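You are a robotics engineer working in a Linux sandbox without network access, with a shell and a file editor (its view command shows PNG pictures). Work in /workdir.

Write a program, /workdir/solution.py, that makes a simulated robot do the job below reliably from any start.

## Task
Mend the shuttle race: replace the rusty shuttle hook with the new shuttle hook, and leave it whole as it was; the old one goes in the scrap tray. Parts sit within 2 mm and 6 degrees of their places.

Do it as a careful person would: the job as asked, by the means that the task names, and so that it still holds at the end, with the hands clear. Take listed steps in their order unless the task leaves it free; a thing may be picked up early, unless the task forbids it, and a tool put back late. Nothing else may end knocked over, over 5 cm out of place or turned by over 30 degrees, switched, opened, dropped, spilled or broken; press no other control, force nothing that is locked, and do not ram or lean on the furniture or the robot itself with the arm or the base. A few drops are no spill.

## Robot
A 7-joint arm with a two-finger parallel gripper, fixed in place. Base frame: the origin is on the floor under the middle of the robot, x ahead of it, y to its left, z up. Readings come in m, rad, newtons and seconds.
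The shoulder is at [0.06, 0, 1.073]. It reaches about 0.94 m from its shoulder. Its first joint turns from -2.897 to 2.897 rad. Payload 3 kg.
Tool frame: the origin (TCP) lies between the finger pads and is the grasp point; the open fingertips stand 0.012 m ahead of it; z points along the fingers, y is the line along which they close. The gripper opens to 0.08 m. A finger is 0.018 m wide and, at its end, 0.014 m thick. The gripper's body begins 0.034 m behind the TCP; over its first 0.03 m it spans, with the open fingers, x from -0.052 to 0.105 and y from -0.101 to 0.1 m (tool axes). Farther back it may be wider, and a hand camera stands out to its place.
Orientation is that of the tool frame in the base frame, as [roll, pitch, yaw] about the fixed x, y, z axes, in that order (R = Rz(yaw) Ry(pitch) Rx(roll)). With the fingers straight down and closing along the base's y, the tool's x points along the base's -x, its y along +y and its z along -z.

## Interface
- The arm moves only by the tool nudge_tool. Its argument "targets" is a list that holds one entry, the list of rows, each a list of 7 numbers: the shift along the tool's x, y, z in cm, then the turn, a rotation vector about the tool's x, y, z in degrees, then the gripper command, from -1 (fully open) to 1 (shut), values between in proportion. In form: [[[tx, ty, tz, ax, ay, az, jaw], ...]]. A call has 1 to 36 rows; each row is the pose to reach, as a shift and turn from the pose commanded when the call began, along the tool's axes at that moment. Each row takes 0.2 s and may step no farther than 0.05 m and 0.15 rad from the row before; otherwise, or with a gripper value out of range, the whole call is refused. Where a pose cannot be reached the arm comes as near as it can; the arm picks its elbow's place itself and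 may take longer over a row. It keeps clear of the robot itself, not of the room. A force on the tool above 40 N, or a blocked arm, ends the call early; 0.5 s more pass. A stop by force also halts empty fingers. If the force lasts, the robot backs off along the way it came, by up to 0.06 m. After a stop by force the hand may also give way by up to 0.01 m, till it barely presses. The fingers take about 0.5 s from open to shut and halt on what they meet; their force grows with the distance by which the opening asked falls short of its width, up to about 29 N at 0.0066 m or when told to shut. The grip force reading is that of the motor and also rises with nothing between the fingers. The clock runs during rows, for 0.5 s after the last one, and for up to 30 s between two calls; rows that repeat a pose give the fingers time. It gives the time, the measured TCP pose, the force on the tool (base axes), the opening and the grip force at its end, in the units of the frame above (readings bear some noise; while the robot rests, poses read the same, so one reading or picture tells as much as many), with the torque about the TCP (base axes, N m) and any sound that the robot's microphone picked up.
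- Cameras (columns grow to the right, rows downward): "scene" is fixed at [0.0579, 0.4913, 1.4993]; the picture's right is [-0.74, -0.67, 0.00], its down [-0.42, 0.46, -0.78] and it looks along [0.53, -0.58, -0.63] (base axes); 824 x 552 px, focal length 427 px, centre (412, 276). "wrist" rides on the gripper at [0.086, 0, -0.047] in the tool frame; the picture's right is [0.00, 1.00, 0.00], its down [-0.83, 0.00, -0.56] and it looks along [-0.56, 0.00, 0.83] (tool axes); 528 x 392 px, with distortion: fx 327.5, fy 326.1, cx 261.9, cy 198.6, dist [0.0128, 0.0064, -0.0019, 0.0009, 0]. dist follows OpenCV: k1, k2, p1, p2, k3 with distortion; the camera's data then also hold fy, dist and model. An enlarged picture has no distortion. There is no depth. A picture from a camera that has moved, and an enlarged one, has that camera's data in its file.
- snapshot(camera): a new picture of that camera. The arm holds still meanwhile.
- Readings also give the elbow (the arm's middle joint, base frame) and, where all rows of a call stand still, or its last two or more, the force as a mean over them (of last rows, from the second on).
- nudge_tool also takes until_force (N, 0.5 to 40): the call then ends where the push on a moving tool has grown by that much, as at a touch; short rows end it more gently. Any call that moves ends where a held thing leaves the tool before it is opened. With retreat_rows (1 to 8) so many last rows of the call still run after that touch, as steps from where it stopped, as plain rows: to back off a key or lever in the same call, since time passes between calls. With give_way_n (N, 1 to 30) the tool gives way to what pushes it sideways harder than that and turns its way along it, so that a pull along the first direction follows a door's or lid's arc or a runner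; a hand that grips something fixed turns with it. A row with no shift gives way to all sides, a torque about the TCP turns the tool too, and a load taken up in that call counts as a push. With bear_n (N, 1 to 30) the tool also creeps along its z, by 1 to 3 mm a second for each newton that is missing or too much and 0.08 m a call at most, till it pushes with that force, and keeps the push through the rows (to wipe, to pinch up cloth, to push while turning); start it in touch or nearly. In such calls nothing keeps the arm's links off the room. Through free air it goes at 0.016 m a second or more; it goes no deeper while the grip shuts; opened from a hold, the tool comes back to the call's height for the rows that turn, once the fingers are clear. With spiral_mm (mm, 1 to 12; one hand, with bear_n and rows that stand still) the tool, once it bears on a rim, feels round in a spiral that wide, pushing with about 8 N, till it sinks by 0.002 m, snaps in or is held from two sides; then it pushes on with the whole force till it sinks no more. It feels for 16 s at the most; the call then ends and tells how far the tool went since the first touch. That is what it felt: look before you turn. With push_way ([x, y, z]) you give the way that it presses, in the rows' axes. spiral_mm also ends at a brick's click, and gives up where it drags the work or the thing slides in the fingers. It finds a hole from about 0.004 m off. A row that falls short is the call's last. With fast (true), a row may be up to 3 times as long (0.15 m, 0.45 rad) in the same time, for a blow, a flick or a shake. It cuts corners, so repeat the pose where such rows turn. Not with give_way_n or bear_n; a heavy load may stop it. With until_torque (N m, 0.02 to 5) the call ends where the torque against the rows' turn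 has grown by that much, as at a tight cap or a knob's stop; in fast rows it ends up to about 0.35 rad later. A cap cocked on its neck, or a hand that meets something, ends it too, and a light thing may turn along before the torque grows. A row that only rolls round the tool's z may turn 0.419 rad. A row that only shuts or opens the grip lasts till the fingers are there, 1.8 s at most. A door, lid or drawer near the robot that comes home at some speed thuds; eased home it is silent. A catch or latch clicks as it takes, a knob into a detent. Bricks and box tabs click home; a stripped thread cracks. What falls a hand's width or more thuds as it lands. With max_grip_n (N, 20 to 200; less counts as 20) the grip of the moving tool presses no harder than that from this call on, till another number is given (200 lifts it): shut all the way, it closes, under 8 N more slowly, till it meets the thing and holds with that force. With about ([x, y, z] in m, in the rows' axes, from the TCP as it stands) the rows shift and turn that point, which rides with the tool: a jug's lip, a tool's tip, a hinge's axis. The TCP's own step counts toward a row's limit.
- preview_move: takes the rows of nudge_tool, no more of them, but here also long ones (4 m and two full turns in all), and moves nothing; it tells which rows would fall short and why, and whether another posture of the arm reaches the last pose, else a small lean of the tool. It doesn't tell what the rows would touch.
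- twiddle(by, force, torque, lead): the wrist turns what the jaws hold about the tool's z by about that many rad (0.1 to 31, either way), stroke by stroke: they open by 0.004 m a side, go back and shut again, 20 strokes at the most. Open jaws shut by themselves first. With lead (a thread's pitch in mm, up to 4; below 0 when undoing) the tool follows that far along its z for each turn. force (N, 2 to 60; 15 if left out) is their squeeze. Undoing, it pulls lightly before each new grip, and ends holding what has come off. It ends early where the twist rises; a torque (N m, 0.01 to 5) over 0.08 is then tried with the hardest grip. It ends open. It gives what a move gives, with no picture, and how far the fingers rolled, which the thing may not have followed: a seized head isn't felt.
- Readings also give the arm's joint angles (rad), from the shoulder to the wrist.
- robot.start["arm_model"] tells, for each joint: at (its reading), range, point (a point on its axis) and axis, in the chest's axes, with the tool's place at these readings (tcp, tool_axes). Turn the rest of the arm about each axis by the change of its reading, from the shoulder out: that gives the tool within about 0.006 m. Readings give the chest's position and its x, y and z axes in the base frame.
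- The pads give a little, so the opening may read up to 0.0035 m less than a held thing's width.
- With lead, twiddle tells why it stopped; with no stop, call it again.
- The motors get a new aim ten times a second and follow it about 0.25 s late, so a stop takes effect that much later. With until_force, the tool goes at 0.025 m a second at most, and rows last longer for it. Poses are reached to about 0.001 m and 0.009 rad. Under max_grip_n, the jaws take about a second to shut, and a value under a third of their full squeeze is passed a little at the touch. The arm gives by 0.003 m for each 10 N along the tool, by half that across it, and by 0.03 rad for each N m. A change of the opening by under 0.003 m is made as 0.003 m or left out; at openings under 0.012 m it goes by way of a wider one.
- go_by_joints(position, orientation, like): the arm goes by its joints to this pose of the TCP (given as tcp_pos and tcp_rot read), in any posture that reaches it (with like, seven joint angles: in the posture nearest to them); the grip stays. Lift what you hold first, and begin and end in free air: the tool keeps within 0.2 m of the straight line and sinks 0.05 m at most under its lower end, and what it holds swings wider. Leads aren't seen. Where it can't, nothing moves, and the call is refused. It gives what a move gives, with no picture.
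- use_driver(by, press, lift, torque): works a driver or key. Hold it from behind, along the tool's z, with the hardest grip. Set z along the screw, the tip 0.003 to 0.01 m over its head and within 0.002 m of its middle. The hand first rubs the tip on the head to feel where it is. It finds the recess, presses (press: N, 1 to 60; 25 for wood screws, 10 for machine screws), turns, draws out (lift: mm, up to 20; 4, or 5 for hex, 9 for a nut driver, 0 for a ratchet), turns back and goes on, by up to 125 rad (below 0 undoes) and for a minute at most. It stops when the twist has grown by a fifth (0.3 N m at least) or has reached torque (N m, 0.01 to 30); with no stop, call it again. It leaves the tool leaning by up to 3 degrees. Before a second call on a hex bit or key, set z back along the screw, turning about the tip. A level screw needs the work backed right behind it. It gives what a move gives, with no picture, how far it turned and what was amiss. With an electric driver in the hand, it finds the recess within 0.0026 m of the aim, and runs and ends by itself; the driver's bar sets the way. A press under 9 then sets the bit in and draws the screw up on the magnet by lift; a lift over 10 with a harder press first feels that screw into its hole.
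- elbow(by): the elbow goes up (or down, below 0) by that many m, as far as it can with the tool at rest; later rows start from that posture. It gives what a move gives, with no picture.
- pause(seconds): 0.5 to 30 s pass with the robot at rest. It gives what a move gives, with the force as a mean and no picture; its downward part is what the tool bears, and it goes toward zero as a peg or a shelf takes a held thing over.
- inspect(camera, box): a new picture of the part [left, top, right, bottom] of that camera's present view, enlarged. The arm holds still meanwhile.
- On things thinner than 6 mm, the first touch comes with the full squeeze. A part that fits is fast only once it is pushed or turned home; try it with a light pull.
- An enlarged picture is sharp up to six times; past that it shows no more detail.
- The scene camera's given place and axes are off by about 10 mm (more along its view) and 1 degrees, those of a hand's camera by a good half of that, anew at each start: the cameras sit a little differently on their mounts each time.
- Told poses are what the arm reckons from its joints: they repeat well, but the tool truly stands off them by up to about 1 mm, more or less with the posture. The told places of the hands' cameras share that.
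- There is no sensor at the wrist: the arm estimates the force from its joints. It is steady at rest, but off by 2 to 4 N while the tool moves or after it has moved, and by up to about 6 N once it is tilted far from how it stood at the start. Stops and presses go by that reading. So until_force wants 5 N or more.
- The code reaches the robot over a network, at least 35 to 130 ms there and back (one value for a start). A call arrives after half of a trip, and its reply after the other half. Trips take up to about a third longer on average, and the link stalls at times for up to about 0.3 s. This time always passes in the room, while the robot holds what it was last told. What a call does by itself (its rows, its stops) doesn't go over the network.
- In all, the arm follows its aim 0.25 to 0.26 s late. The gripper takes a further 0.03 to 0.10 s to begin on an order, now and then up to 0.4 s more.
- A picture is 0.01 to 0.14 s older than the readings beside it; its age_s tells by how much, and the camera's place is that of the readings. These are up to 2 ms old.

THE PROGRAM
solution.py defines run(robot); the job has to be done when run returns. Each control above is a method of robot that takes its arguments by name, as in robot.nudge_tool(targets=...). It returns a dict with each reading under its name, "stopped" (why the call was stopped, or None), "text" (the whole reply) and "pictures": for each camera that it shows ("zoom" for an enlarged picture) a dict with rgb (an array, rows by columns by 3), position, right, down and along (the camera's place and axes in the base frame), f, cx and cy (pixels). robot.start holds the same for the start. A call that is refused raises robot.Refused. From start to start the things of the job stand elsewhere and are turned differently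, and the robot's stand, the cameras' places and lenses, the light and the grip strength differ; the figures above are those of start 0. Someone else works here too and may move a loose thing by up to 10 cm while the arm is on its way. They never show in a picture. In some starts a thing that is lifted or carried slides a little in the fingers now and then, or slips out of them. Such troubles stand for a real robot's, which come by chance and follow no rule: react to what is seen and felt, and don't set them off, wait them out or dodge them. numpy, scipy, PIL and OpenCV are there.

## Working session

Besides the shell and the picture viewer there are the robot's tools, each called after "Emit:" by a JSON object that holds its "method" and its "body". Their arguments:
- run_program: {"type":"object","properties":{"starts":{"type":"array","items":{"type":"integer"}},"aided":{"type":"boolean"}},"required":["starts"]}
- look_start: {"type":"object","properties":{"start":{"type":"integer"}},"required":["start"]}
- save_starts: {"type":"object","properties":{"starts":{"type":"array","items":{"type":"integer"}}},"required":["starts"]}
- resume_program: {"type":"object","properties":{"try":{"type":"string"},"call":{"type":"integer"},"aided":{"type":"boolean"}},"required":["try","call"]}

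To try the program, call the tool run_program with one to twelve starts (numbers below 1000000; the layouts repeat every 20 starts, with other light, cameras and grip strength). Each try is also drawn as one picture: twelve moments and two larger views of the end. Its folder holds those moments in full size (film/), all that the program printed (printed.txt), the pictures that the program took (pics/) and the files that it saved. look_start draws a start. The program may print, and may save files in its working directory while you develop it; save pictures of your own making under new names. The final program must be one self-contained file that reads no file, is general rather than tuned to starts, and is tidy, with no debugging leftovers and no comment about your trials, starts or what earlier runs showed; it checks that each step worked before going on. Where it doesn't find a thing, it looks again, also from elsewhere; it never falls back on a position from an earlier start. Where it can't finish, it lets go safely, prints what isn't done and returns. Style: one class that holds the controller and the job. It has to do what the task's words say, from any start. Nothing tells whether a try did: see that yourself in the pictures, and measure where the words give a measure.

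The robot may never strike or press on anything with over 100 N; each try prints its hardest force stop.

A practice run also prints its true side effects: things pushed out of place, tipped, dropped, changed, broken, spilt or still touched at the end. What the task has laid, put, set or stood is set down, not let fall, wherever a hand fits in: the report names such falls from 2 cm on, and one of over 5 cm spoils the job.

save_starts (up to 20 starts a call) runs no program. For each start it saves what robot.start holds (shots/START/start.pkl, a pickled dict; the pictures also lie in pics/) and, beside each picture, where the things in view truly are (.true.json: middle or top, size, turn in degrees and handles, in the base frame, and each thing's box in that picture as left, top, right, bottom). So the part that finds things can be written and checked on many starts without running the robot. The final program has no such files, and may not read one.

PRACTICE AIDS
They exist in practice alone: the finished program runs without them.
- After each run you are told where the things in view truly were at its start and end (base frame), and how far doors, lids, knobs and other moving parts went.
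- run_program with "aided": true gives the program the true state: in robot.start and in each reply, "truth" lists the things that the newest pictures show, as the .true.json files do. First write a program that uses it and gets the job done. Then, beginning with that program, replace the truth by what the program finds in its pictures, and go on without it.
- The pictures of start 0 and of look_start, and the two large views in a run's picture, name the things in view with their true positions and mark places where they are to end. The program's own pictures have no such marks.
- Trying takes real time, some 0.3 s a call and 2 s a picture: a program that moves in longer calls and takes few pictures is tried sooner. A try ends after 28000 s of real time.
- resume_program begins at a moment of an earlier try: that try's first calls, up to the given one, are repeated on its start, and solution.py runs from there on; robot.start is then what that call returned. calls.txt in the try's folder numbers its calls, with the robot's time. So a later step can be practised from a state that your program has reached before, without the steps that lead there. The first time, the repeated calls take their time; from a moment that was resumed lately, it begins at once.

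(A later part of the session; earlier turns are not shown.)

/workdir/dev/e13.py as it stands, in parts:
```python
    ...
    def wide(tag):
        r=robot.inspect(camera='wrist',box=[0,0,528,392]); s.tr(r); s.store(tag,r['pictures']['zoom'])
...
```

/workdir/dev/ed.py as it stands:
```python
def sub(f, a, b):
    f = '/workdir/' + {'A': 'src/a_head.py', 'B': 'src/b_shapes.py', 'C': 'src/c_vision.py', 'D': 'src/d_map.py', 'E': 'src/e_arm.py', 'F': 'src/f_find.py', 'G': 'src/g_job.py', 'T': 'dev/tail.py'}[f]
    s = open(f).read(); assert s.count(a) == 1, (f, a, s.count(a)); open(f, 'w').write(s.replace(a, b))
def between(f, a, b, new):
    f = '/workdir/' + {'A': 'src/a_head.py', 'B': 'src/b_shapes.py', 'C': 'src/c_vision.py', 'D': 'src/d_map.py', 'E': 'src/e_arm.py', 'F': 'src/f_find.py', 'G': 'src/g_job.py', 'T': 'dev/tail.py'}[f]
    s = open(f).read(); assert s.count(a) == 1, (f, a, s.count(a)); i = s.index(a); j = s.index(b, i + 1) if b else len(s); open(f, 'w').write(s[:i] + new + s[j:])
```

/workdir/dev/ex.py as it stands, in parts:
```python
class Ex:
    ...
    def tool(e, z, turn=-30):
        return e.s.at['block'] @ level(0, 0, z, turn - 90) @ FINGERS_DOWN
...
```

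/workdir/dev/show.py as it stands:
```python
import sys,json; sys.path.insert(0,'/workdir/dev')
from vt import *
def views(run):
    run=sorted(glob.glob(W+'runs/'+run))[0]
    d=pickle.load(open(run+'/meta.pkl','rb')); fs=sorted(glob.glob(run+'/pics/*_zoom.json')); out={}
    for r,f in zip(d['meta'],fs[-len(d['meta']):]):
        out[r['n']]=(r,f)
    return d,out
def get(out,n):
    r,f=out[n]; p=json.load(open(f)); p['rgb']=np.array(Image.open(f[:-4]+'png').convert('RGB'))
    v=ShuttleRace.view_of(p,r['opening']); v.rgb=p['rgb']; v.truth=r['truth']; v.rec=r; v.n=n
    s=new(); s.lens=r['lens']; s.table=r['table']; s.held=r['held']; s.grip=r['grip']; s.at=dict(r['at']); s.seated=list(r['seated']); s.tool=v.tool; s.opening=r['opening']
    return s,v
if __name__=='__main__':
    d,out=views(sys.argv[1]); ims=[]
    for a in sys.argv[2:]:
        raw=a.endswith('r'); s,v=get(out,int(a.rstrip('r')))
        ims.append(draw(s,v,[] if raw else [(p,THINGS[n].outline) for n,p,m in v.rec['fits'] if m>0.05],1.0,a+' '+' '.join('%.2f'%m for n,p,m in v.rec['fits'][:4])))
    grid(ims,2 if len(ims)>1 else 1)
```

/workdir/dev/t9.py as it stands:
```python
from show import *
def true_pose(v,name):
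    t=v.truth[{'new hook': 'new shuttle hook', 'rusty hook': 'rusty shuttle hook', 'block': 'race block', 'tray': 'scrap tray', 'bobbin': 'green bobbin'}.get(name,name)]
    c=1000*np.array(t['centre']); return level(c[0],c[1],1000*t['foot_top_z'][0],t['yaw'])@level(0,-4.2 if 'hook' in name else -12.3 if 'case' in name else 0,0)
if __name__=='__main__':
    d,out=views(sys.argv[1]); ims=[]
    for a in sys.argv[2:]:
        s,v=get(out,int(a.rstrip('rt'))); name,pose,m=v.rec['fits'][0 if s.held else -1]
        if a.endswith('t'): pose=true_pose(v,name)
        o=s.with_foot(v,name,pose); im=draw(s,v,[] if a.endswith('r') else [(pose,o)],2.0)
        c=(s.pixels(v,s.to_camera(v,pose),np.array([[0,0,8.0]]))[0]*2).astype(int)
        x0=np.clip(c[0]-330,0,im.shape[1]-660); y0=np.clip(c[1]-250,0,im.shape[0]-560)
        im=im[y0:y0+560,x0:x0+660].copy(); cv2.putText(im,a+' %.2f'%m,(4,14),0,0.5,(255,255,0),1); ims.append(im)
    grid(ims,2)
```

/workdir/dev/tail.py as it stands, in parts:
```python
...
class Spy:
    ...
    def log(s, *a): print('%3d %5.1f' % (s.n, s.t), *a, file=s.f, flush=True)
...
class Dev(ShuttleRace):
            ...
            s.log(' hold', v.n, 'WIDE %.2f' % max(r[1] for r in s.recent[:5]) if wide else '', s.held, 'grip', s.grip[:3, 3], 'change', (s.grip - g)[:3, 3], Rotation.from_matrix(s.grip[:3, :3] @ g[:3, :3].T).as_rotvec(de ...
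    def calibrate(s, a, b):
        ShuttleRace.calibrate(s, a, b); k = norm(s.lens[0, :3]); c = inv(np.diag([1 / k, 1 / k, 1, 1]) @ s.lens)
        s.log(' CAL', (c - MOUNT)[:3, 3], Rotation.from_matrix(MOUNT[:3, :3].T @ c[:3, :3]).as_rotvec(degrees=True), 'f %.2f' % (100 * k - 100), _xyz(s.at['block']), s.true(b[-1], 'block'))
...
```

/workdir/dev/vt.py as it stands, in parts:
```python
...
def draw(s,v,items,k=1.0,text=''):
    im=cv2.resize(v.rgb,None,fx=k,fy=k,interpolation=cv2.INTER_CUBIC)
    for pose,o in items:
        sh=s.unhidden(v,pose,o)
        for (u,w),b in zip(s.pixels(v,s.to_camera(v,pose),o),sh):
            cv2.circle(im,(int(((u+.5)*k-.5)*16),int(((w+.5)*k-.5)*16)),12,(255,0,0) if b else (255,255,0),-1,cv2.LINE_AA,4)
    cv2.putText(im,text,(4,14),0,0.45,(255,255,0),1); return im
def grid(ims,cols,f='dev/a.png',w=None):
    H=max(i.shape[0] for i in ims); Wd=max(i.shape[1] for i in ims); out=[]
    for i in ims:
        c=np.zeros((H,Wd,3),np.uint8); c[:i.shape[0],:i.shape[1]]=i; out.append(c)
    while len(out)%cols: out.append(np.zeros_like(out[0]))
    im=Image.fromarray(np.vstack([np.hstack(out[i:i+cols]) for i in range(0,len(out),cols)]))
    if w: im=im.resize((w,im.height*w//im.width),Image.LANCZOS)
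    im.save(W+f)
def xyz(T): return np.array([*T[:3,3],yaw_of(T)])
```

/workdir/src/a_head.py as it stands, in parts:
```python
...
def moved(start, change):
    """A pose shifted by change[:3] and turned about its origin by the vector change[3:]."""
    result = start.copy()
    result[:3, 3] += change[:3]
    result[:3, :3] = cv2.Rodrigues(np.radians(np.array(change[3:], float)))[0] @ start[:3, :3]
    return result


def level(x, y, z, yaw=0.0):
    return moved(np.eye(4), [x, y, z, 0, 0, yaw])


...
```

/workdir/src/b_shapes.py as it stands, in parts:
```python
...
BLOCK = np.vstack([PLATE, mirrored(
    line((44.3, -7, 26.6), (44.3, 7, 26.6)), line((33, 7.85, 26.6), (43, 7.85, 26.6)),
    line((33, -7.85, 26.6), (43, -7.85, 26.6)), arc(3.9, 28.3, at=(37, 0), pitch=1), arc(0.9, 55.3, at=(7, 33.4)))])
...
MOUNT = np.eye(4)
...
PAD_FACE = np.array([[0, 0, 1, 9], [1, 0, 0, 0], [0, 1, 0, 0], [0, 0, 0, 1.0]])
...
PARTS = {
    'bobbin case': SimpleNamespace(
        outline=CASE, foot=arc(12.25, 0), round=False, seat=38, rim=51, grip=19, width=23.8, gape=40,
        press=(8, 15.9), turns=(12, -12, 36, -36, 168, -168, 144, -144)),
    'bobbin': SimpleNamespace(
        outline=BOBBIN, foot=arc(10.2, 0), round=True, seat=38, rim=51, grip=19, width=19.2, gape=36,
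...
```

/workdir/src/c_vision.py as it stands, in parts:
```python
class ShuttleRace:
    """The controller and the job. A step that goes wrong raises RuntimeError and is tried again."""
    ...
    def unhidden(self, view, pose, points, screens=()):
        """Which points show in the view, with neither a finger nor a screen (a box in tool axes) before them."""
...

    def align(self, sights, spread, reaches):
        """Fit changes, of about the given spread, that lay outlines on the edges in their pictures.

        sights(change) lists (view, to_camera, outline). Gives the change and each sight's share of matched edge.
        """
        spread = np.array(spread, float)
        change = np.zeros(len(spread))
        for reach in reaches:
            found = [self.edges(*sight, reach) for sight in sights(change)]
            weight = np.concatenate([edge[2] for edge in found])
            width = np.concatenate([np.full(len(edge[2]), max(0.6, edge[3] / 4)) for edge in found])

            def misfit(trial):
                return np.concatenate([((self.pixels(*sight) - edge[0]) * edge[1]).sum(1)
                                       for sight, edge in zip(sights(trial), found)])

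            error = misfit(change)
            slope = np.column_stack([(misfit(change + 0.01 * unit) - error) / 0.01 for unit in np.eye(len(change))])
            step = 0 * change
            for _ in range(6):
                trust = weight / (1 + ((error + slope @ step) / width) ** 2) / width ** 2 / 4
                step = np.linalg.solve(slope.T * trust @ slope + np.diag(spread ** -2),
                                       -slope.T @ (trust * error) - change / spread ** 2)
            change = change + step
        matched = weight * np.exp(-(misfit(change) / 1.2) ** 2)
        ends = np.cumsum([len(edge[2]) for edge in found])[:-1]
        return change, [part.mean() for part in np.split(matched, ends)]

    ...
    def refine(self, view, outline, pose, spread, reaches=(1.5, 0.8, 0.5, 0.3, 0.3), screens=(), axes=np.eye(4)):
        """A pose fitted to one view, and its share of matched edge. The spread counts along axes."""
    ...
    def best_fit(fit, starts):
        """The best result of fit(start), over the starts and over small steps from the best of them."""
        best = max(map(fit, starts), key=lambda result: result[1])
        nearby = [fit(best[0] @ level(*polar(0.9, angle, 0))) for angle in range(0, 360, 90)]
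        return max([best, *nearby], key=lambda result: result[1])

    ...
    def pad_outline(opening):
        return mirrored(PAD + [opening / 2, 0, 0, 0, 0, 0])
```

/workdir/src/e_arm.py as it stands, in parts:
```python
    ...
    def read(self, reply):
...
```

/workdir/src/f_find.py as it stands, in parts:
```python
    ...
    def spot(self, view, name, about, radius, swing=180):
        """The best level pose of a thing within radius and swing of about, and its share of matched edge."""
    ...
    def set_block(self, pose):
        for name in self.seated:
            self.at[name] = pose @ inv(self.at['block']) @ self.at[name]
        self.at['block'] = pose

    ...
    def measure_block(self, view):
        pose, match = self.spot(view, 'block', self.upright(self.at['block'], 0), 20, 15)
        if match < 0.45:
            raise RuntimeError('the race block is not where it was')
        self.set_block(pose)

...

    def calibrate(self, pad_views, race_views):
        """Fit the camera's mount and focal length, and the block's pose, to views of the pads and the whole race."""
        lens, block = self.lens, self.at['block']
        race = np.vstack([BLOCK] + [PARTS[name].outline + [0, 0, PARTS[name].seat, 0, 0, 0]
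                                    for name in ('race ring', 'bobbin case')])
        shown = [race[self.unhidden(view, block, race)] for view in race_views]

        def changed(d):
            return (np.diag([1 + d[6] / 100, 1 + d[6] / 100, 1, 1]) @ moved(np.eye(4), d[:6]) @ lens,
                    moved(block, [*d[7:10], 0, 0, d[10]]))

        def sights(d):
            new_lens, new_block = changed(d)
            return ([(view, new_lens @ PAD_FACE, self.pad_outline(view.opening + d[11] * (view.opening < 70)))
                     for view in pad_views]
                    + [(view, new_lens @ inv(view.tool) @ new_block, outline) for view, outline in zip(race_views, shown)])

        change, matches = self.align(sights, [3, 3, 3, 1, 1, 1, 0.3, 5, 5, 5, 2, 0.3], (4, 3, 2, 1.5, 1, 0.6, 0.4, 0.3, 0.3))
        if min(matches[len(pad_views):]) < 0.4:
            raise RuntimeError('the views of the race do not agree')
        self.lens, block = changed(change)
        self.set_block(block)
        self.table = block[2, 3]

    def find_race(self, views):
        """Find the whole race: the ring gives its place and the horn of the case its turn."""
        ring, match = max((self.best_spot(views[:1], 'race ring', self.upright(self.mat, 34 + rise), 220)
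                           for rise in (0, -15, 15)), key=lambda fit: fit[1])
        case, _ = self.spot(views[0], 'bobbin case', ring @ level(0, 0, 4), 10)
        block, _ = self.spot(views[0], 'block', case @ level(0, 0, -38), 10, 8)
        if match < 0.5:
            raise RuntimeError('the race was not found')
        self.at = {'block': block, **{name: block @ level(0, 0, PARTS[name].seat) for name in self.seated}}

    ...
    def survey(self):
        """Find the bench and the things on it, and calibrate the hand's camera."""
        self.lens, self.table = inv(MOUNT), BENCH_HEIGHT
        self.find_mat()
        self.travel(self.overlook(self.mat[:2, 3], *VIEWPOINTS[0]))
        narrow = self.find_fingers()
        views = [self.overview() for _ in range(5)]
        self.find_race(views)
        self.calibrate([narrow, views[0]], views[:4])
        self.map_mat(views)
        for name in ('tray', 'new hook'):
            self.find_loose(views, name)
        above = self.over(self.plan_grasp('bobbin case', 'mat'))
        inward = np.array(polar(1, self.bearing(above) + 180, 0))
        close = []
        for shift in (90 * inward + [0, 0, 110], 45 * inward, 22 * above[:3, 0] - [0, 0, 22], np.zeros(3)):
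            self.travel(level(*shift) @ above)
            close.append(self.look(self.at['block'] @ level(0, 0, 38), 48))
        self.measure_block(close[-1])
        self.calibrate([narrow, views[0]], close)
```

```bash
cd /workdir; grep -B7 -A12 "fingers missed" runs/032_start8/log.txt | cut -c1-190 | grep -v "look\|tray 240"; echo; grep -B7 -A16 "fingers missed" runs/032_start4/log.txt | cut -c1-190 | grep -v "look\|tray 240"
```

```text
181 227.2  spot 181 bobbin case 20 [649.1 375.2 776.8 y40.9 t0.0] m 0.82  TRUE [650.1 375.7 777.0 y41.0 t0]
181 227.2 PICK bobbin case [649.1 375.2 795.8 y-13.1 t0.0] turn 36 room 15.0 reach 69.5
182 229.4    nudge 2 [0. 0. 0. 0. 0. 0. 0.]  -> [649.5 376.3 861.7] F [-1.9, -0.1, 0.8] w 39.8  
183 230.8    nudge 4 [ 0.01  0.16 49.97  0.03  0.3   0.28  0.  ]  -> [649.7 376.6 812.2] F [0.7, 2.8, 2.0] w 39.8  
184 232.4    nudge 5 [-0.41  0.52 16.46  0.03 -0.16 -0.23  0.  ] feel -> [649.4 376.3 795. ] F [-1.3, 2.1, 2.5] w 39.8  
185 234.6    nudge 2 [0. 0. 0. 0. 0. 0. 1.]  -> [648.7 376.  795.2] F [-1.3, 1.6, 2.2] w 0.0  
186 235.8    nudge 2 [0. 0. 0. 0. 0. 0. 0.]  -> [648.7 376.1 795.2] F [-1.3, 1.5, 2.2] w 40.2  
186 235.8 PRINT Setback: the fingers missed the bobbin case.
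186 235.8 RECOVER bobbin case
187 237.8    nudge 7 [ -0.34   0.04 -67.1    0.     0.     0.     0.  ]  -> [648.3 375.6 862.4] F [-1.5, 0.8, 2.4] w 40.2  
188 239.0    nudge 2 [ 0.  0.  0.  0.  0.  0. -1.]  -> [648.4 375.9 862. ] F [-1.6, 1.2, 2.4] w 80.0  
189 244.0    nudge 22 [ -82.98   51.08 -227.32    0.01    0.29  126.76   -1.  ]  -> [ 556.5  343.6 1089.5] F [-2.1, 0.7, 1.9] w 80.0  
190 244.0  spot 190 block 240 [595.2 453.0 777.3 y41.2 t0.0] m 0.72 rel [-0.3 -1.4 0.1 y-0.0 t0.0] TRUE [595.0 455.0 777.0 y41.0 t0]
191 246.8    nudge 7 [150.01 129.07   0.71   0.07  -0.14  -0.25  -1.  ]  -> [ 358.3  344.9 1088.6] F [-2.5, -0.4, 0.9] w 80.0  
192 246.8  spot 192 block 240 [595.7 452.4 777.3 y41.4 t0.0] m 0.60 rel [-0.3 -2.1 0.1 y0.2 t0.0] TRUE [595.0 455.0 777.0 y41.0 t0]
192 246.8  spot 190 bobbin case 240 [571.1 324.6 777.3 y65.8 t0.0] m 0.76  TRUE [572.3 326.2 777.0 y67.0 t0]

146 189.0  spot 146 bobbin 20 [249.5 749.9 778.0 y111.4 t0.0] m 0.83  TRUE [248.0 750.0 777.0 y112.0 t0]
146 189.0 PICK bobbin [249.5 749.9 797.0 y3.4 t0.0] turn -18 room 15.0 reach 30.8
147 190.5    nudge 4 [-0.28 -0.18 49.79 -0.07  0.04 -0.21  0.1 ]  -> [248.5 749.8 811.9] F [1.8, -1.0, -0.8] w 37.4  
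148 191.9    nudge 4 [ 0.26 -0.5  15.27 -0.03 -0.08 -0.26  0.1 ] feel -> [248.5 750.9 797.1] F [0.1, -0.5, -1.0] w 37.4  
149 194.3    nudge 2 [0. 0. 0. 0. 0. 0. 1.]  -> [248.5 750.7 797. ] F [0.0, -0.5, -0.9] w 0.0  
150 195.5    nudge 2 [0.  0.  0.  0.  0.  0.  0.1]  -> [248.5 750.8 797. ] F [0.0, -0.7, -0.9] w 35.9  
150 195.5 PRINT Setback: the fingers missed the bobbin.
150 195.5 RECOVER bobbin
151 197.5    nudge 7 [  0.26  -0.04 -65.27  -0.    -0.     0.     0.1 ]  -> [248.7 750.6 862.5] F [0.4, -1.6, -0.8] w 35.9  
152 198.7    nudge 2 [ 0.  0.  0.  0.  0.  0. -1.]  -> [248.7 750.8 862.7] F [0.4, -1.5, -0.7] w 80.0  
153 202.7    nudge 17 [ -25.33   35.12 -226.7    -0.23   -0.14  101.97   -1.  ]  -> [ 225.7  714.4 1089.8] F [-0.3, -0.5, 0.3] w 80.0  
154 202.7  spot 154 block 240 [162.3 785.4 777.8 y111.8 t0.0] m 0.65 rel [-0.6 3.4 0.0 y0.5 t0.0] TRUE [165.0 788.0 777.0 y111.0 t0]
155 205.3    nudge 6 [120.4  130.18   0.75   0.31   0.02  -0.04  -1.  ]  -> [  79.2  613.8 1088.9] F [0.5, -0.9, -0.6] w 80.0  
156 205.3  spot 156 block 240 [161.5 785.0 777.6 y111.9 t0.0] m 0.62 rel [-0.6 4.2 -0.1 y0.6 t0.0] TRUE [165.0 788.0 777.0 y111.0 t0]
156 205.3  spot 154 bobbin 240 [190.3 695.4 777.7 y111.4 t0.0] m 0.79  TRUE [192.0 698.0 777.0 y105.0 t0]
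156 205.3  spot 154 bobbin 40 [132.6 661.2 781.6 y111.4 t0.0] m 0.48  TRUE [192.0 698.0 777.0 y105.0 t0]
156 205.3  spot 154 bobbin 55 [176.7 749.7 801.6 y111.4 t0.0] m 0.53  TRUE [192.0 698.0 777.0 y105.0 t0]
156 205.3  spot 154 bobbin 10 [163.9 781.1 815.7 y111.4 t0.0] m 0.44 rel [-4.5 0.1 37.9 y-0.4 t0.0] TRUE [192.0 698.0 777.0 y105.0 t0]
156 205.3  spot 154 bobbin 15 [166.3 773.6 828.7 y111.4 t0.0] m 0.46 rel [-12.4 0.6 50.9 y-0.4 t0.0] TRUE [192.0 698.0 777.0 y105.0 t0]
```

```bash
cd /workdir; sed -n '/CAL/,$p' runs/032_start0/log.txt | grep -v "new hook [0-9]* \|tray 240" | sed -n '1,14p' | cut -c1-170; echo ...; sed -n '/BRING new hook/,/BRING race ring/p' runs/032_start0/log.txt | grep -v "tray 240\|block 240\|new hook \(40\|55\|10\|15\) " | cut -c1-200 | head -48
```

```text
 15  13.9  CAL [ 2.1  -0.25 -3.13] [ 0.65 -0.08  0.06] f -0.07 [710.4 441.7 776.4 y73.8 t0.0] TRUE [713.0 443.0 777.0 y73.0 t0]
 16  25.4    nudge 20 [-107.4   -24.77  103.45    0.14    0.16 -115.41   -1.  ]  -> [636.8 390.9 987.4] F [-0.9, 0.3, 0.6] w 79.9  
 17  25.4   look [636.4 390.0 988.0 y-28.7 t0.2]
 18  27.1    nudge 4 [ 19.37 -41.25 109.52   0.2   -0.12  -0.43  -1.  ]  -> [672.6 417.6 878.6] F [-1.5, -0.2, 0.9] w 79.9  
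 19  27.1   look [672.9 416.8 878.4 y-28.3 t0.2]
 20  28.5    nudge 3 [ 43.12 -39.76  22.14   0.02  -0.2   -0.04  -1.  ]  -> [729.5 432.4 857. ] F [-1.2, -0.2, 0.5] w 79.9  
 21  28.5   look [729.0 431.5 856.0 y-28.2 t0.4]
 22  29.7    nudge 2 [-21.38  -0.28 -22.23  -0.03   0.36   0.02  -1.  ]  -> [711.5 442.9 879. ] F [0.2, -0.4, -0.3] w 79.9  
 23  29.7   look [711.2 441.7 878.7 y-28.2 t0.3]
 23  29.7  spot 23 block 20 [712.4 443.4 777.3 y73.4 t0.0] m 0.73 rel [2.2 -1.5 0.9 y-0.3 t0.0] TRUE [713.0 443.0 777.0 y73.0 t0]
 23  29.7 PRINT Setback: the views of the race do not agree.
 24  32.5    nudge 9 [  -0.98   -0.49 -213.31   -0.      0.      0.     -1.  ]  -> [ 709.   442.3 1044.5] F [-0.9, -0.3, 0.0] w 79.9  
 25  37.2    nudge 20 [-69.43  84.6  -47.97  -0.23  -0.02 115.54  -1.  ]  -> [ 607.8  400.1 1092.3] F [-0.7, -0.3, -0.1] w 79.9  
 26  38.8    nudge 2 [0.   0.   0.   0.   0.   0.   0.68]  -> [ 607.9  400.2 1092.1] F [-0.6, -0.2, 0.0] w 13.3  
...
122 159.2 BRING new hook race
123 162.4    nudge 9 [  83.74 -234.59    0.93   11.59   34.7   -36.14    0.55]  -> [781.4 527.  860.7] F [-0.8, 0.6, 1.7] w 17.7  
124 162.4   look [781.5 525.9 860.8 y21.3 t35.8]
124 162.4  spot 124 new hook 20 [786.1 528.2 776.2 y152.1 t0.0] m 0.64  TRUE [787.0 527.7 777.0 y152.0 t0]
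125 164.4    nudge 3 [ 4.98 -0.48  1.93 -6.55 10.17  7.8   0.55]  -> [787.3 528.4 862.3] F [-1.8, 2.2, 1.2] w 17.7  
126 164.4   look [786.6 527.8 861.9 y10.9 t46.0]
126 164.4  spot 126 new hook 20 [785.6 528.4 776.3 y154.0 t0.0] m 0.70  TRUE [787.0 527.7 777.0 y152.0 t0]
127 166.7    nudge 5 [ -2.36   0.29  -2.83  13.38  -9.89 -15.25   0.55]  -> [783.7 527.8 863.2] F [-2.2, 2.5, 1.5] w 17.7  
128 166.7   look [783.7 526.9 863.1 y31.2 t36.4]
128 166.7  spot 128 new hook 20 [786.5 528.3 776.5 y152.0 t0.0] m 0.64  TRUE [787.0 527.7 777.0 y152.0 t0]
129 169.0    nudge 5 [  1.87   0.31   2.64 -13.35   9.52  15.18   0.55]  -> [786.5 528.7 861.8] F [-0.8, 1.0, 1.6] w 17.7  
130 169.0   look [786.2 527.9 861.9 y11.3 t45.9]
130 169.0  spot 130 new hook 20 [785.7 528.4 776.7 y154.0 t0.0] m 0.68  TRUE [787.0 527.7 777.0 y152.0 t0]
130 169.0 PRINT Setback: the new hook does not stay put.
130 169.0 RECOVER new hook
131 171.2    nudge 5 [ 32.3    0.15 -31.34   0.    -0.     0.     0.55]  -> [786.3 529.3 905.9] F [-1.0, 1.2, 0.4] w 17.7  
132 172.6    nudge 2 [ 0.  0.  0.  0.  0.  0. -1.]  -> [786.3 529.3 906.3] F [-1.2, 1.3, 0.9] w 79.6  
133 178.2    nudge 24 [ -22.54  121.24 -255.57  -48.34  -18.94  130.63   -1.  ]  -> [ 613.2  372.6 1068.4] F [0.1, 0.6, 0.9] w 79.6  
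134 179.4    nudge 3 [ 26.34   3.22 -22.85  -2.8    4.38  17.03  -1.  ]  -> [ 592.9  353.4 1089.8] F [0.2, 0.8, 0.4] w 79.6  
135 179.4   look [592.4 352.8 1089.8 y-143.7 t0.2]
136 181.4    nudge 2 [-0.05 59.28  0.48 -0.18  0.06  0.17 -1.  ]  -> [ 558.   401.2 1088.5] F [-0.2, -0.6, 1.2] w 79.6  
137 181.4   look [557.6 400.6 1088.6 y-143.8 t0.2]
137 181.4  spot 135 new hook 240 [780.8 533.3 777.1 y153.0 t0.0] m 0.79  TRUE [787.0 527.7 777.0 y152.0 t0]
137 181.4  spot 137 new hook 240 [781.3 533.8 777.1 y153.1 t0.0] m 0.80  TRUE [787.0 527.7 777.0 y152.0 t0]
138 191.2    nudge 24 [-205.    -20.2   181.01   36.08   -9.55 -136.59   -1.  ]  -> [735.6 504.9 908. ] F [-1.7, 1.2, 1.5] w 79.6  
139 193.0    nudge 6 [ 18.02 -14.72  65.1    2.52   6.85 -34.96  -1.  ]  -> [778.8 533.5 862.3] F [-1.4, 1.5, 1.5] w 79.6  
140 193.0   look [778.7 532.5 861.8 y31.4 t36.0]
140 193.0  spot 140 new hook 20 [786.6 528.8 777.4 y152.2 t0.0] m 0.73  TRUE [787.0 527.7 777.0 y152.0 t0]
140 193.0 PICK new hook [781.4 525.7 799.0 y31.0 t36.0] turn -31 room -1.9 reach 3.8
141 195.0    nudge 2 [0.   0.   0.   0.   0.   0.   0.55]  -> [778.6 533.5 861.9] F [-1.7, 1.6, 1.1] w 18.0  
142 196.4    nudge 4 [-28.31   7.77  37.22  -0.49   0.02   0.24   0.55]  -> [782.  526.8 815.6] F [-0.9, 2.1, 2.1] w 18.0  
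143 198.1    nudge 5 [-10.01   0.15  13.1   -0.16   0.13  -0.23   0.55] feel -> [781.1 526.2 798.5] F [-1.1, 1.9, 2.4] w 18.0  
144 200.0    nudge 2 [0. 0. 0. 0. 0. 0. 1.]  -> [781.3 525.8 798.9] F [-0.9, 2.5, 1.9] w 4.1  
145 200.0   look [781.3 524.9 798.8 y31.2 t36.1]
145 200.0  hold 145  new hook grip [-6.95 -0.03 20.24] change [ 0.34 -0.03 -0.83] [-0.    0.   -0.39] m 0.71 [786.7 528.1 778.3 y152.5 t0.2] TRUE [788.0 526.7 777.0 y152.0 t0]
146 202.0    nudge 6 [ 5.    0.04 -6.87  0.    0.    0.    1.  ]  -> [781.6 526.3 806.9] F [-1.2, 0.8, 1.0] w 3.7  
147 204.4    nudge 9 [ 31.1    0.24 -42.65   0.     0.     0.     1.  ]  -> [781.2 526.2 859.2] F [-1.3, 2.5, -0.2] w 3.7  
148 205.5    nudge 1 [ 0.29  0.   -0.4   0.   -0.    0.    1.  ]  -> [781.2 526.3 859.7] F [-1.3, 2.9, 0.7] w 3.7  
149 209.3    nudge 16 [-119.17  -36.5   -87.09  -45.86   -0.23   63.23    1.  ]  -> [636.  480.9 860.7] F [0.7, 0.0, 1.0] w 3.7  
150 210.1    nudge 1 [-0.99 -0.32  0.53 -0.03 -0.31  0.09  1.  ]  -> [635.9 482.3 858.9] F [0.7, -0.5, 1.4] w 3.7  
151 210.1   look [635.5 481.4 859.2 y-46.9 t35.8]
151 210.1  hold 151  new hook grip [-6.7   0.1  19.91] change [ 0.25  0.13 -0.33] [-0.    0.06 -0.53] m 0.84 [639.7 476.8 839.2 y75.0 t0.3] TRUE [641.0 475.8 838.0 y74.0 t0]
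151 210.1 SET new hook [640.0 476.0 777.1 y74.4 t0.0] room 4.7 reach 46.2
152 211.5    nudge 3 [-22.88   0.31  32.91  -0.13   0.19   0.68   1.  ]  -> [636.1 481.5 819.3] F [0.5, 0.5, 1.6] w 3.7  
153 213.2    nudge 5 [-10.68   0.19  14.63  -0.11   0.15  -0.07   1.  ] feel -> [635.9 481.5 800.6] F [0.9, 1.0, 2.1] w 3.7  
154 214.4    nudge 3 [-2.29  0.02  3.17  0.    0.    0.    1.  ] feel -> [636.  481.7 798.3] F [0.3, -0.1, 4.7] w 3.7  
154 214.4  lower new hook True rel [9.0 74.4 -34.9 y0.0 t0.2]
155 215.6    nudge 2 [0.   0.   0.   0.   0.   0.   0.55]  -> [636.3 481.4 797.1] F [-0.3, 0.3, 2.6] w 17.7  
```

```bash
cd /workdir/dev; cat > t15.py <<'E'
from t9 import *
d,out=views(sys.argv[1]); ims=[]
race=np.vstack([BLOCK]+[PARTS[n].outline+[0,0,PARTS[n].seat,0,0,0] for n in ('race ring','bobbin case')])
after=min(n for n in out if n>int(sys.argv[-1])); s,_=get(out,after)
for a in sys.argv[2:]:
    _,v=get(out,int(a)); ims.append(draw(s,v,[(s.at['block'],race)],1.0,a))
grid(ims,2)
E
grep " look" ../runs/032_start0/log.txt | head -22 | tr '\n' ' ' | cut -c1-1300
```

```text
  4   5.3   look [606.8 399.0 1091.3 y-143.7 t0.3]   7   7.8   look [606.8 400.4 1092.6 y-143.7 t0.5]   9   8.9   look [592.5 351.2 1092.0 y-144.2 t0.3]  11  10.4   look [557.3 401.0 1092.1 y-143.7 t0.3]  13  12.1   look [647.2 429.4 1092.7 y-143.6 t0.4]  15  13.9   look [535.0 347.2 1092.0 y-143.6 t0.2]  17  25.4   look [636.4 390.0 988.0 y-28.7 t0.2]  19  27.1   look [672.9 416.8 878.4 y-28.3 t0.2]  21  28.5   look [729.0 431.5 856.0 y-28.2 t0.4]  23  29.7   look [711.2 441.7 878.7 y-28.2 t0.3]  27  38.8   look [607.3 399.5 1092.0 y-143.7 t0.2]  30  41.8   look [684.3 382.4 1091.8 y-143.6 t0.3]  32  43.8   look [513.6 418.8 1091.3 y-143.9 t0.1]  34  45.5   look [614.2 479.7 1091.8 y-143.9 t0.1]  36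  47.4   look [596.0 304.9 1092.6 y-143.9 t0.1]  38  49.1   look [607.2 400.2 1091.5 y-143.9 t0.1]  40  61.9   look [636.7 391.2 988.1 y-28.4 t0.2]  42  63.4   look [673.2 416.6 878.4 y-28.5 t0.1]  44  64.9   look [730.5 431.3 855.7 y-28.4 t0.1]  46  66.1   look [711.4 441.6 878.3 y-28.4 t0.1]  48  67.4   look [711.1 443.3 878.8 y-27.9 t0.1]  53  74.5   look [711.5 443.3 833.8 y-27.4 t0.4] 
```

```bash
cd /workdir/dev; python3 t15.py 032_start0 40 42 44 46
```

```text
(no output)
```

View /workdir/dev/a.png

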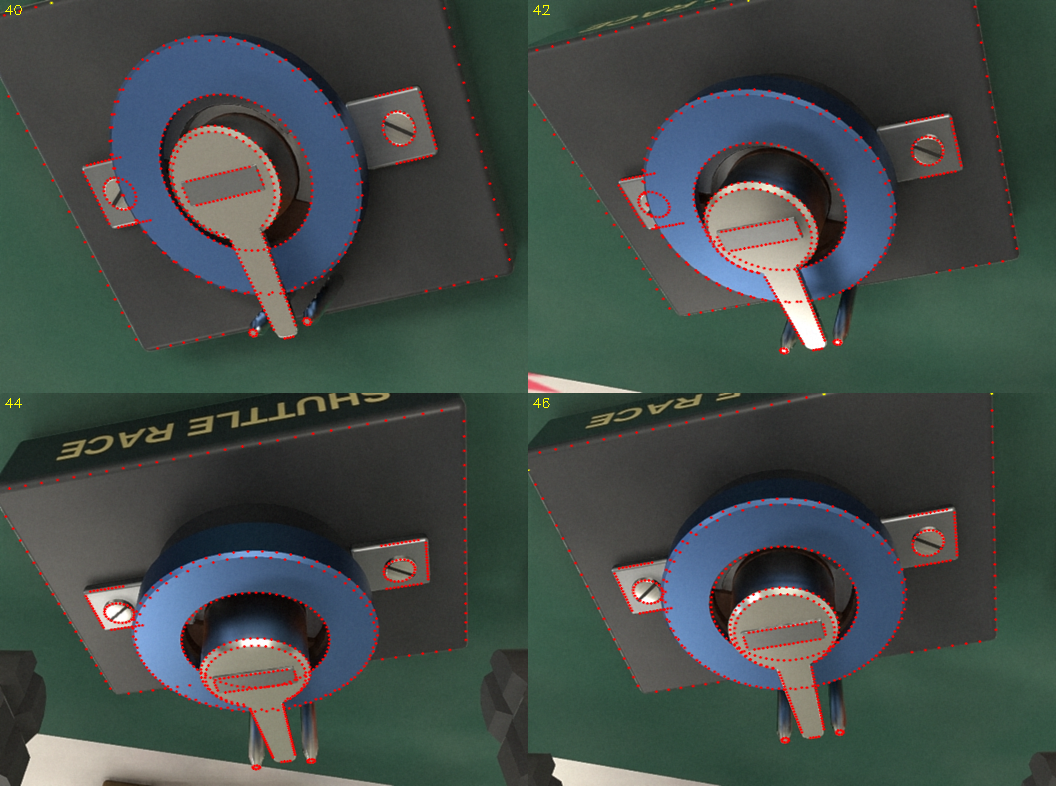

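```bash
cd /workdir/dev; python3 - <<'E'
from ed import *
sub('C',"    def align(self, sights, spread, reaches):","    def align(self, sights, spread, reaches, guess=0.0):")
sub('C',"        change = np.zeros(len(spread))\n","        change = guess + np.zeros(len(spread))\n")
between('F',"    def calibrate(self, pad_views, race_views):","    def find_race",'''    def calibrate(self, pad_views, race_views, reaches):
        """Fit the camera's mount and focal length, and the block's pose, to views of the pads and the whole race.

        Each view of the race starts from its own best fit; the shifts between the views are then fitted away.
        """
        lens, block = self.lens, self.at['block']
        race = np.vstack([BLOCK] + [PARTS[name].outline + [0, 0, PARTS[name].seat, 0, 0, 0]
                                    for name in ('race ring', 'bobbin case')])
        shown = [race[self.unhidden(view, block, race)] for view in race_views]
        shifts = []
        for view in race_views:
            own, _ = self.best_fit(lambda start: self.refine(view, race, start, [3, 3, 1, 0.02, 0.02, 0.02]),
                                   [self.spot(view, 'block', block, 10, 0)[0]])
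            shifts += list((own - block)[:3, 3])

        def changed(d):
            return (np.diag([1 + d[6] / 100, 1 + d[6] / 100, 1, 1]) @ moved(np.eye(4), d[:6]) @ lens,
                    moved(block, [*d[7:10], 0, 0, d[10]]))

        def sights(d):
            new_lens, new_block = changed(d)
            return ([(view, new_lens @ PAD_FACE, self.pad_outline(view.opening + d[11] * (view.opening < 70)))
                     for view in pad_views]
                    + [(view, new_lens @ inv(view.tool) @ level(*shift) @ new_block, outline)
                       for view, outline, shift in zip(race_views, shown, d[12:].reshape(-1, 3))])

        spread = [3, 3, 3, 1, 1, 1, FS, 5, 5, 5, 2, 0.3] + [NS] * len(shifts)
        change, matches = self.align(sights, spread, reaches, np.array([0] * 12 + shifts))
        self.dbg = matches, change[12:].reshape(-1, 3)
        if min(matches[len(pad_views):]) < 0.4 or abs(change[12:]).max() > 1.5:
            raise RuntimeError('the views of the race do not agree')
        self.lens, block = changed(change)
        self.set_block(block)
        self.table = block[2, 3]

''')
sub('F',"self.calibrate([narrow, views[0]], views[:4])","self.calibrate([narrow, views[0]], views[:4], (3, 2, 1.5, 1, 0.6, 0.4, 0.3))")
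sub('F',"self.calibrate([narrow, views[0]], close)","self.calibrate([narrow, views[0]], close, (0.6, 0.4, 0.3, 0.3))")
sub('T',"    def calibrate(s, a, b):\n        ShuttleRace.calibrate(s, a, b);","    def calibrate(s, a, b, c):\n        ShuttleRace.calibrate(s, a, b, c);")
E
cat > t16.py <<'E'
from t9 import *
import vt
def D(s,out,pre,pick,name,rise=0):
    s0,v=get(out,pre); s0.lens=s.lens; s0.table=s.table
    about=s0.at[name].copy()
    if about[2,3]>s.table+20:
        s0.measure_block(v); about=s0.at[name]
    else: about[2,3]=s.table+rise
    p,m=s0.spot(v,name,about,8,20)
    s1,v1=get(out,pick); s1.lens=s.lens; g=inv(v1.tool)@p; g[1,3]=0; part=PARTS[name]
    q,m2=max((s1.refine(v1,part.outline,v1.tool@level(dx,0,0)@g,[1,.4,.01,.03,.03,0.01 if part.round else 2],axes=v1.tool) for dx in (0,-1.5,1.5,-3)),key=lambda r:r[1])
    return (inv(v1.tool)@q)[0,3]-g[0,3], (inv(v1.tool)@q)[1,3]
for run in sys.argv[1:]:
    d,out=views(run); ns=sorted(out); log=open(glob.glob(W+'runs/'+run)[0]+'/log.txt').read().split('\n')
    picks=[(int(l.split()[0]),l.split('PICK ')[1].split(' [')[0]) for l in log if 'PICK' in l]
    cal=[int(l.split()[0]) for l in log if 'CAL' in l]
    close=[n for n in ns if cal[-2]<n<=cal[-1]]; wide=[n for n in ns if n<=cal[-2]][-(5 if len(close)==4 else 4):]; narrow=ns[ns.index(wide[0])-1]
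    for FS,NS in ((0.3,0.01),(0.1,0.03),(0.1,0.1)):
        vt.FS,vt.NS=FS,NS
        s,v=get(out,close[-1]); s.measure_block(v); tr=true_pose(v,'block')
        try: s.calibrate([get(out,narrow)[1],get(out,wide[0])[1]],[get(out,n)[1] for n in close],(0.6,0.4,0.3,0.3))
        except RuntimeError as e: print(e)
        k=norm(s.lens[0,:3]); c=inv(np.diag([1/k,1/k,1,1])@s.lens)
        print(run[4:],NS,(c-MOUNT)[:3,3],Rotation.from_matrix(MOUNT[:3,:3].T@c[:3,:3]).as_rotvec(degrees=True),'f %.2f'%(100*k-100),'err',xyz(s.at['block'])-xyz(tr),np.array(s.dbg[0]),'sh %.2f'%abs(s.dbg[1]).max(),end=' ')
        print('D',np.array([D(s,out,pre,[n for n in ns if n>pre][0],name)[0] for pre,name in picks[:3]]).round(1))
E
time python3 t16.py 032_start{0,15,2,4,6,8} | sed 's/  */ /g'
```

```text
start0 0.01 [ 3.15 -2.01 -3.2 ] [ 0.18 0.85 -0.32] f 0.66 err [-1.72 0.29 0.13 1.15] [0.91 0.62 0.73 0.66 0.63 0.59] sh 0.01 D [ 0.1 -0.5 -1.5]
start0 0.03 [ 2.91 -1.96 -2.68] [ 0.13 0.84 -0.29] f 0.05 err [-1.5 0.22 0.49 1.11] [0.9 0.63 0.74 0.65 0.65 0.65] sh 0.09 D [ 0.4 -0.3 -1.2]
start0 0.1 [ 2.67 -0.98 -2.34] [ 0.05 0.33 -0.02] f 0.03 err [-1.18 0.39 0.76 0.73] [0.89 0.86 0.74 0.75 0.76 0.8 ] sh 0.41 D [ 0.5 -0.1 -1. ]
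start15 0.01 [-0.26 -0.23 11.16] [ 0.47 -0.03 -0.65] f -0.39 err [-0.21 -1.21 1.03 0.5 ] [0.46 0.38 0.69 0.69 0.64 0.75] sh 0.01 D [ 1.7 -1. -1.6]
start15 0.03 [-0.13 -0.14 10.94] [ 0.46 -0.08 -0.62] f -0.02 err [-0.13 -1.06 0.82 0.47] [0.46 0.4 0.7 0.68 0.67 0.78] sh 0.07 D [ 1.5 -1.1 -1.7]
start15 0.1 [-0.1 -0.08 11.03] [ 0.43 -0.03 -0.46] f 0.04 err [-0.27 -1. 0.63 0.29] [0.5 0.49 0.71 0.7 0.71 0.8 ] sh 0.25 D [ 1.6 -1.2 -1.7]
start2 0.01 [-4.58 5.07 7.49] [-0.19 -0.48 -0.09] f 0.09 err [0.78 0.34 0.72 0.5 ] [0.78 0.8 0.74 0.69 0.76 0.78] sh 0.01 D [ 0.3 -0.2 -0.2]
start2 0.03 [-4.59 5.07 7.53] [-0.2 -0.47 -0.09] f 0.04 err [0.78 0.34 0.73 0.49] [0.78 0.81 0.74 0.7 0.76 0.78] sh 0.03 D [ 0.3 -0.2 -0.2]
start2 0.1 [-4.6 5.12 7.5 ] [-0.19 -0.49 -0.05] f 0.05 err [0.8 0.35 0.69 0.44] [0.79 0.83 0.74 0.7 0.77 0.78] sh 0.07 D [ 0.3 -0.2 -0.2]
start4 0.01 [ 3.94 -2. 9.27] [0.03 0.65 0.26] f 0.12 err [ 0.49 -0.6 0.64 0.65] [0.56 0.54 0.72 0.72 0.46 0.71] sh 0.01 D [ 0.7 0.7 -0.2]
start4 0.03 [ 3.89 -2.02 9.34] [0.03 0.64 0.22] f 0.05 err [ 0.45 -0.52 0.7 0.69] [0.56 0.52 0.72 0.72 0.63 0.73] sh 0.09 D [ 0.7 0.7 -0.1]
start4 0.1 [ 4.03 -1.66 9.47] [-0.08 0.46 0.34] f 0.07 err [ 0.46 -0.39 0.8 0.52] [0.56 0.57 0.72 0.74 0.72 0.77] sh 0.23 D [0.9 0.9 0. ]
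start6 0.01 [-7.68 -2.72 10.14] [ 0.34 -0.21 0.44] f 0.33 err [0.64 0.93 0.15 0.26] [0.78 0.78 0.76 0.69 0.6 0.68] sh 0.02 D [ 0.1 0.3 -0.1]
start6 0.03 [-7.8 -2.79 10.31] [ 0.34 -0.16 0.43] f 0.05 err [0.77 0.87 0.28 0.25] [0.78 0.79 0.76 0.71 0.73 0.74] sh 0.10 D [ 0.3 0.4 -0. ]
start6 0.1 [-7.81 -2.78 10.32] [ 0.35 -0.15 0.45] f 0.01 err [0.85 0.84 0.35 0.23] [0.79 0.79 0.76 0.72 0.77 0.77] sh 0.22 D [ 0.3 0.4 -0. ]
start8 0.01 [-4.52 -1.61 5.96] [-0.23 -0.05 -0.22] f 0.12 err [-0.35 -1.13 0.32 0.26] [0.91 0.82 0.73 0.72 0.66 0.75] sh 0.01 D [0.4 0.7 0.2]
start8 0.03 [-4.59 -1.77 5.96] [-0.19 0.05 -0.26] f 0.04 err [-0.33 -1.19 0.34 0.33] [0.91 0.85 0.75 0.74 0.67 0.76] sh 0.06 D [0.4 0.7 0.1]
start8 0.1 [-4.66 -2.03 5.87] [-0.11 0.21 -0.31] f 0.02 err [-0.3 -1.31 0.3 0.43] [0.93 0.88 0.76 0.77 0.68 0.76] sh 0.16 D [0.3 0.6 0. ]
real	0m30.556s
user	0m32.660s
sys	0m0.660s
```

```bash
cd /workdir/dev; sed -i 's/((0.3,0.01),(0.1,0.03),(0.1,0.1))/((0.1,0.2),(0.1,0.5))/' t16.py; python3 t16.py 032_start{0,15,2,4,6,8} | sed 's/  */ /g'; python3 show.py 032_start15 4 30 176 182 2>&1 | tail -1;  grep " look" ../runs/032_start15/log.txt | awk '{printf "%s ",$1}'
```

```text
start0 0.2 [ 2.66 -0.89 -2.27] [0.04 0.3 0.02] f -0.03 err [-1.11 0.37 0.83 0.68] [0.89 0.86 0.74 0.77 0.77 0.8 ] sh 0.52 D [ 0.6 -0.1 -1. ]
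start0 0.5 [ 2.65 -0.91 -2.23] [0.03 0.31 0.02] f -0.07 err [-1.11 0.35 0.85 0.68] [0.89 0.86 0.75 0.77 0.78 0.81] sh 0.62 D [ 0.6 -0.1 -1. ]
start15 0.2 [-0.1 0.01 11.06] [ 0.43 -0.01 -0.32] f 0.07 err [-0.36 -1. 0.47 0.13] [0.55 0.53 0.72 0.7 0.72 0.81] sh 0.38 D [ 1.5 -1.2 -1.7]
start15 0.5 [-0.1 0.06 11.05] [ 0.45 -0.01 -0.25] f 0.09 err [-0.41 -1.02 0.36 0.04] [0.54 0.54 0.72 0.71 0.72 0.81] sh 0.48 D [ 1.5 -1.2 -1.8]
start2 0.2 [-4.63 5.17 7.47] [-0.16 -0.51 -0.02] f 0.04 err [0.84 0.35 0.66 0.4 ] [0.81 0.83 0.74 0.7 0.77 0.78] sh 0.12 D [ 0.3 -0.3 -0.2]
start2 0.5 [-4.65 5.21 7.45] [-0.15 -0.52 0.01] f 0.04 err [0.87 0.36 0.64 0.37] [0.8 0.83 0.75 0.7 0.77 0.79] sh 0.17 D [ 0.2 -0.3 -0.3]
start4 0.2 [ 4.04 -1.56 9.5 ] [-0.11 0.42 0.39] f 0.06 err [ 0.47 -0.38 0.83 0.46] [0.56 0.57 0.72 0.74 0.72 0.77] sh 0.26 D [0.9 0.9 0.1]
start4 0.5 [ 4.05 -1.52 9.51] [-0.11 0.4 0.41] f 0.05 err [ 0.49 -0.38 0.84 0.43] [0.56 0.58 0.72 0.74 0.72 0.77] sh 0.28 D [0.9 0.9 0.1]
start6 0.2 [-7.81 -2.76 10.32] [ 0.36 -0.16 0.47] f 0.00 err [0.87 0.83 0.36 0.22] [0.79 0.79 0.76 0.73 0.77 0.77] sh 0.26 D [ 0.3 0.4 -0. ]
start6 0.5 [-7.82 -2.74 10.3 ] [ 0.37 -0.17 0.48] f 0.00 err [0.9 0.83 0.37 0.2 ] [0.8 0.79 0.76 0.73 0.77 0.77] sh 0.29 D [ 0.3 0.4 -0.1]
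start8 0.2 [-4.67 -2.08 5.86] [-0.1 0.25 -0.29] f 0.01 err [-0.29 -1.36 0.29 0.43] [0.93 0.88 0.77 0.78 0.69 0.76] sh 0.21 D [0.2 0.6 0. ]
start8 0.5 [-4.67 -2.1 5.87] [-0.11 0.27 -0.29] f 0.00 err [-0.3 -1.39 0.28 0.42] [0.93 0.88 0.77 0.78 0.69 0.76] sh 0.25 D [0.2 0.6 0. ]
4 7 9 11 13 15 17 19 21 23 25 30 34 41 43 48 52 59 61 66 70 77 79 84 88 89 96 98 102 104 106 111 115 117 122 124 129 134 136 141 149 153 158 160 165 167 172 176 178 180 182 187 189 194 
```

```bash
cd /workdir/dev; python3 - <<'E'
from ed import *
sub('F',"1, 1, 1, FS, 5, 5, 5, 2, 0.3] + [NS] * len(shifts)","1, 1, 1, 0.1, 5, 5, 5, 2, 0.3] + [0.2] * len(shifts)")
E
python3 show.py 032_start15 30 48 66 176 4r 182
```

```text
(no output)
```

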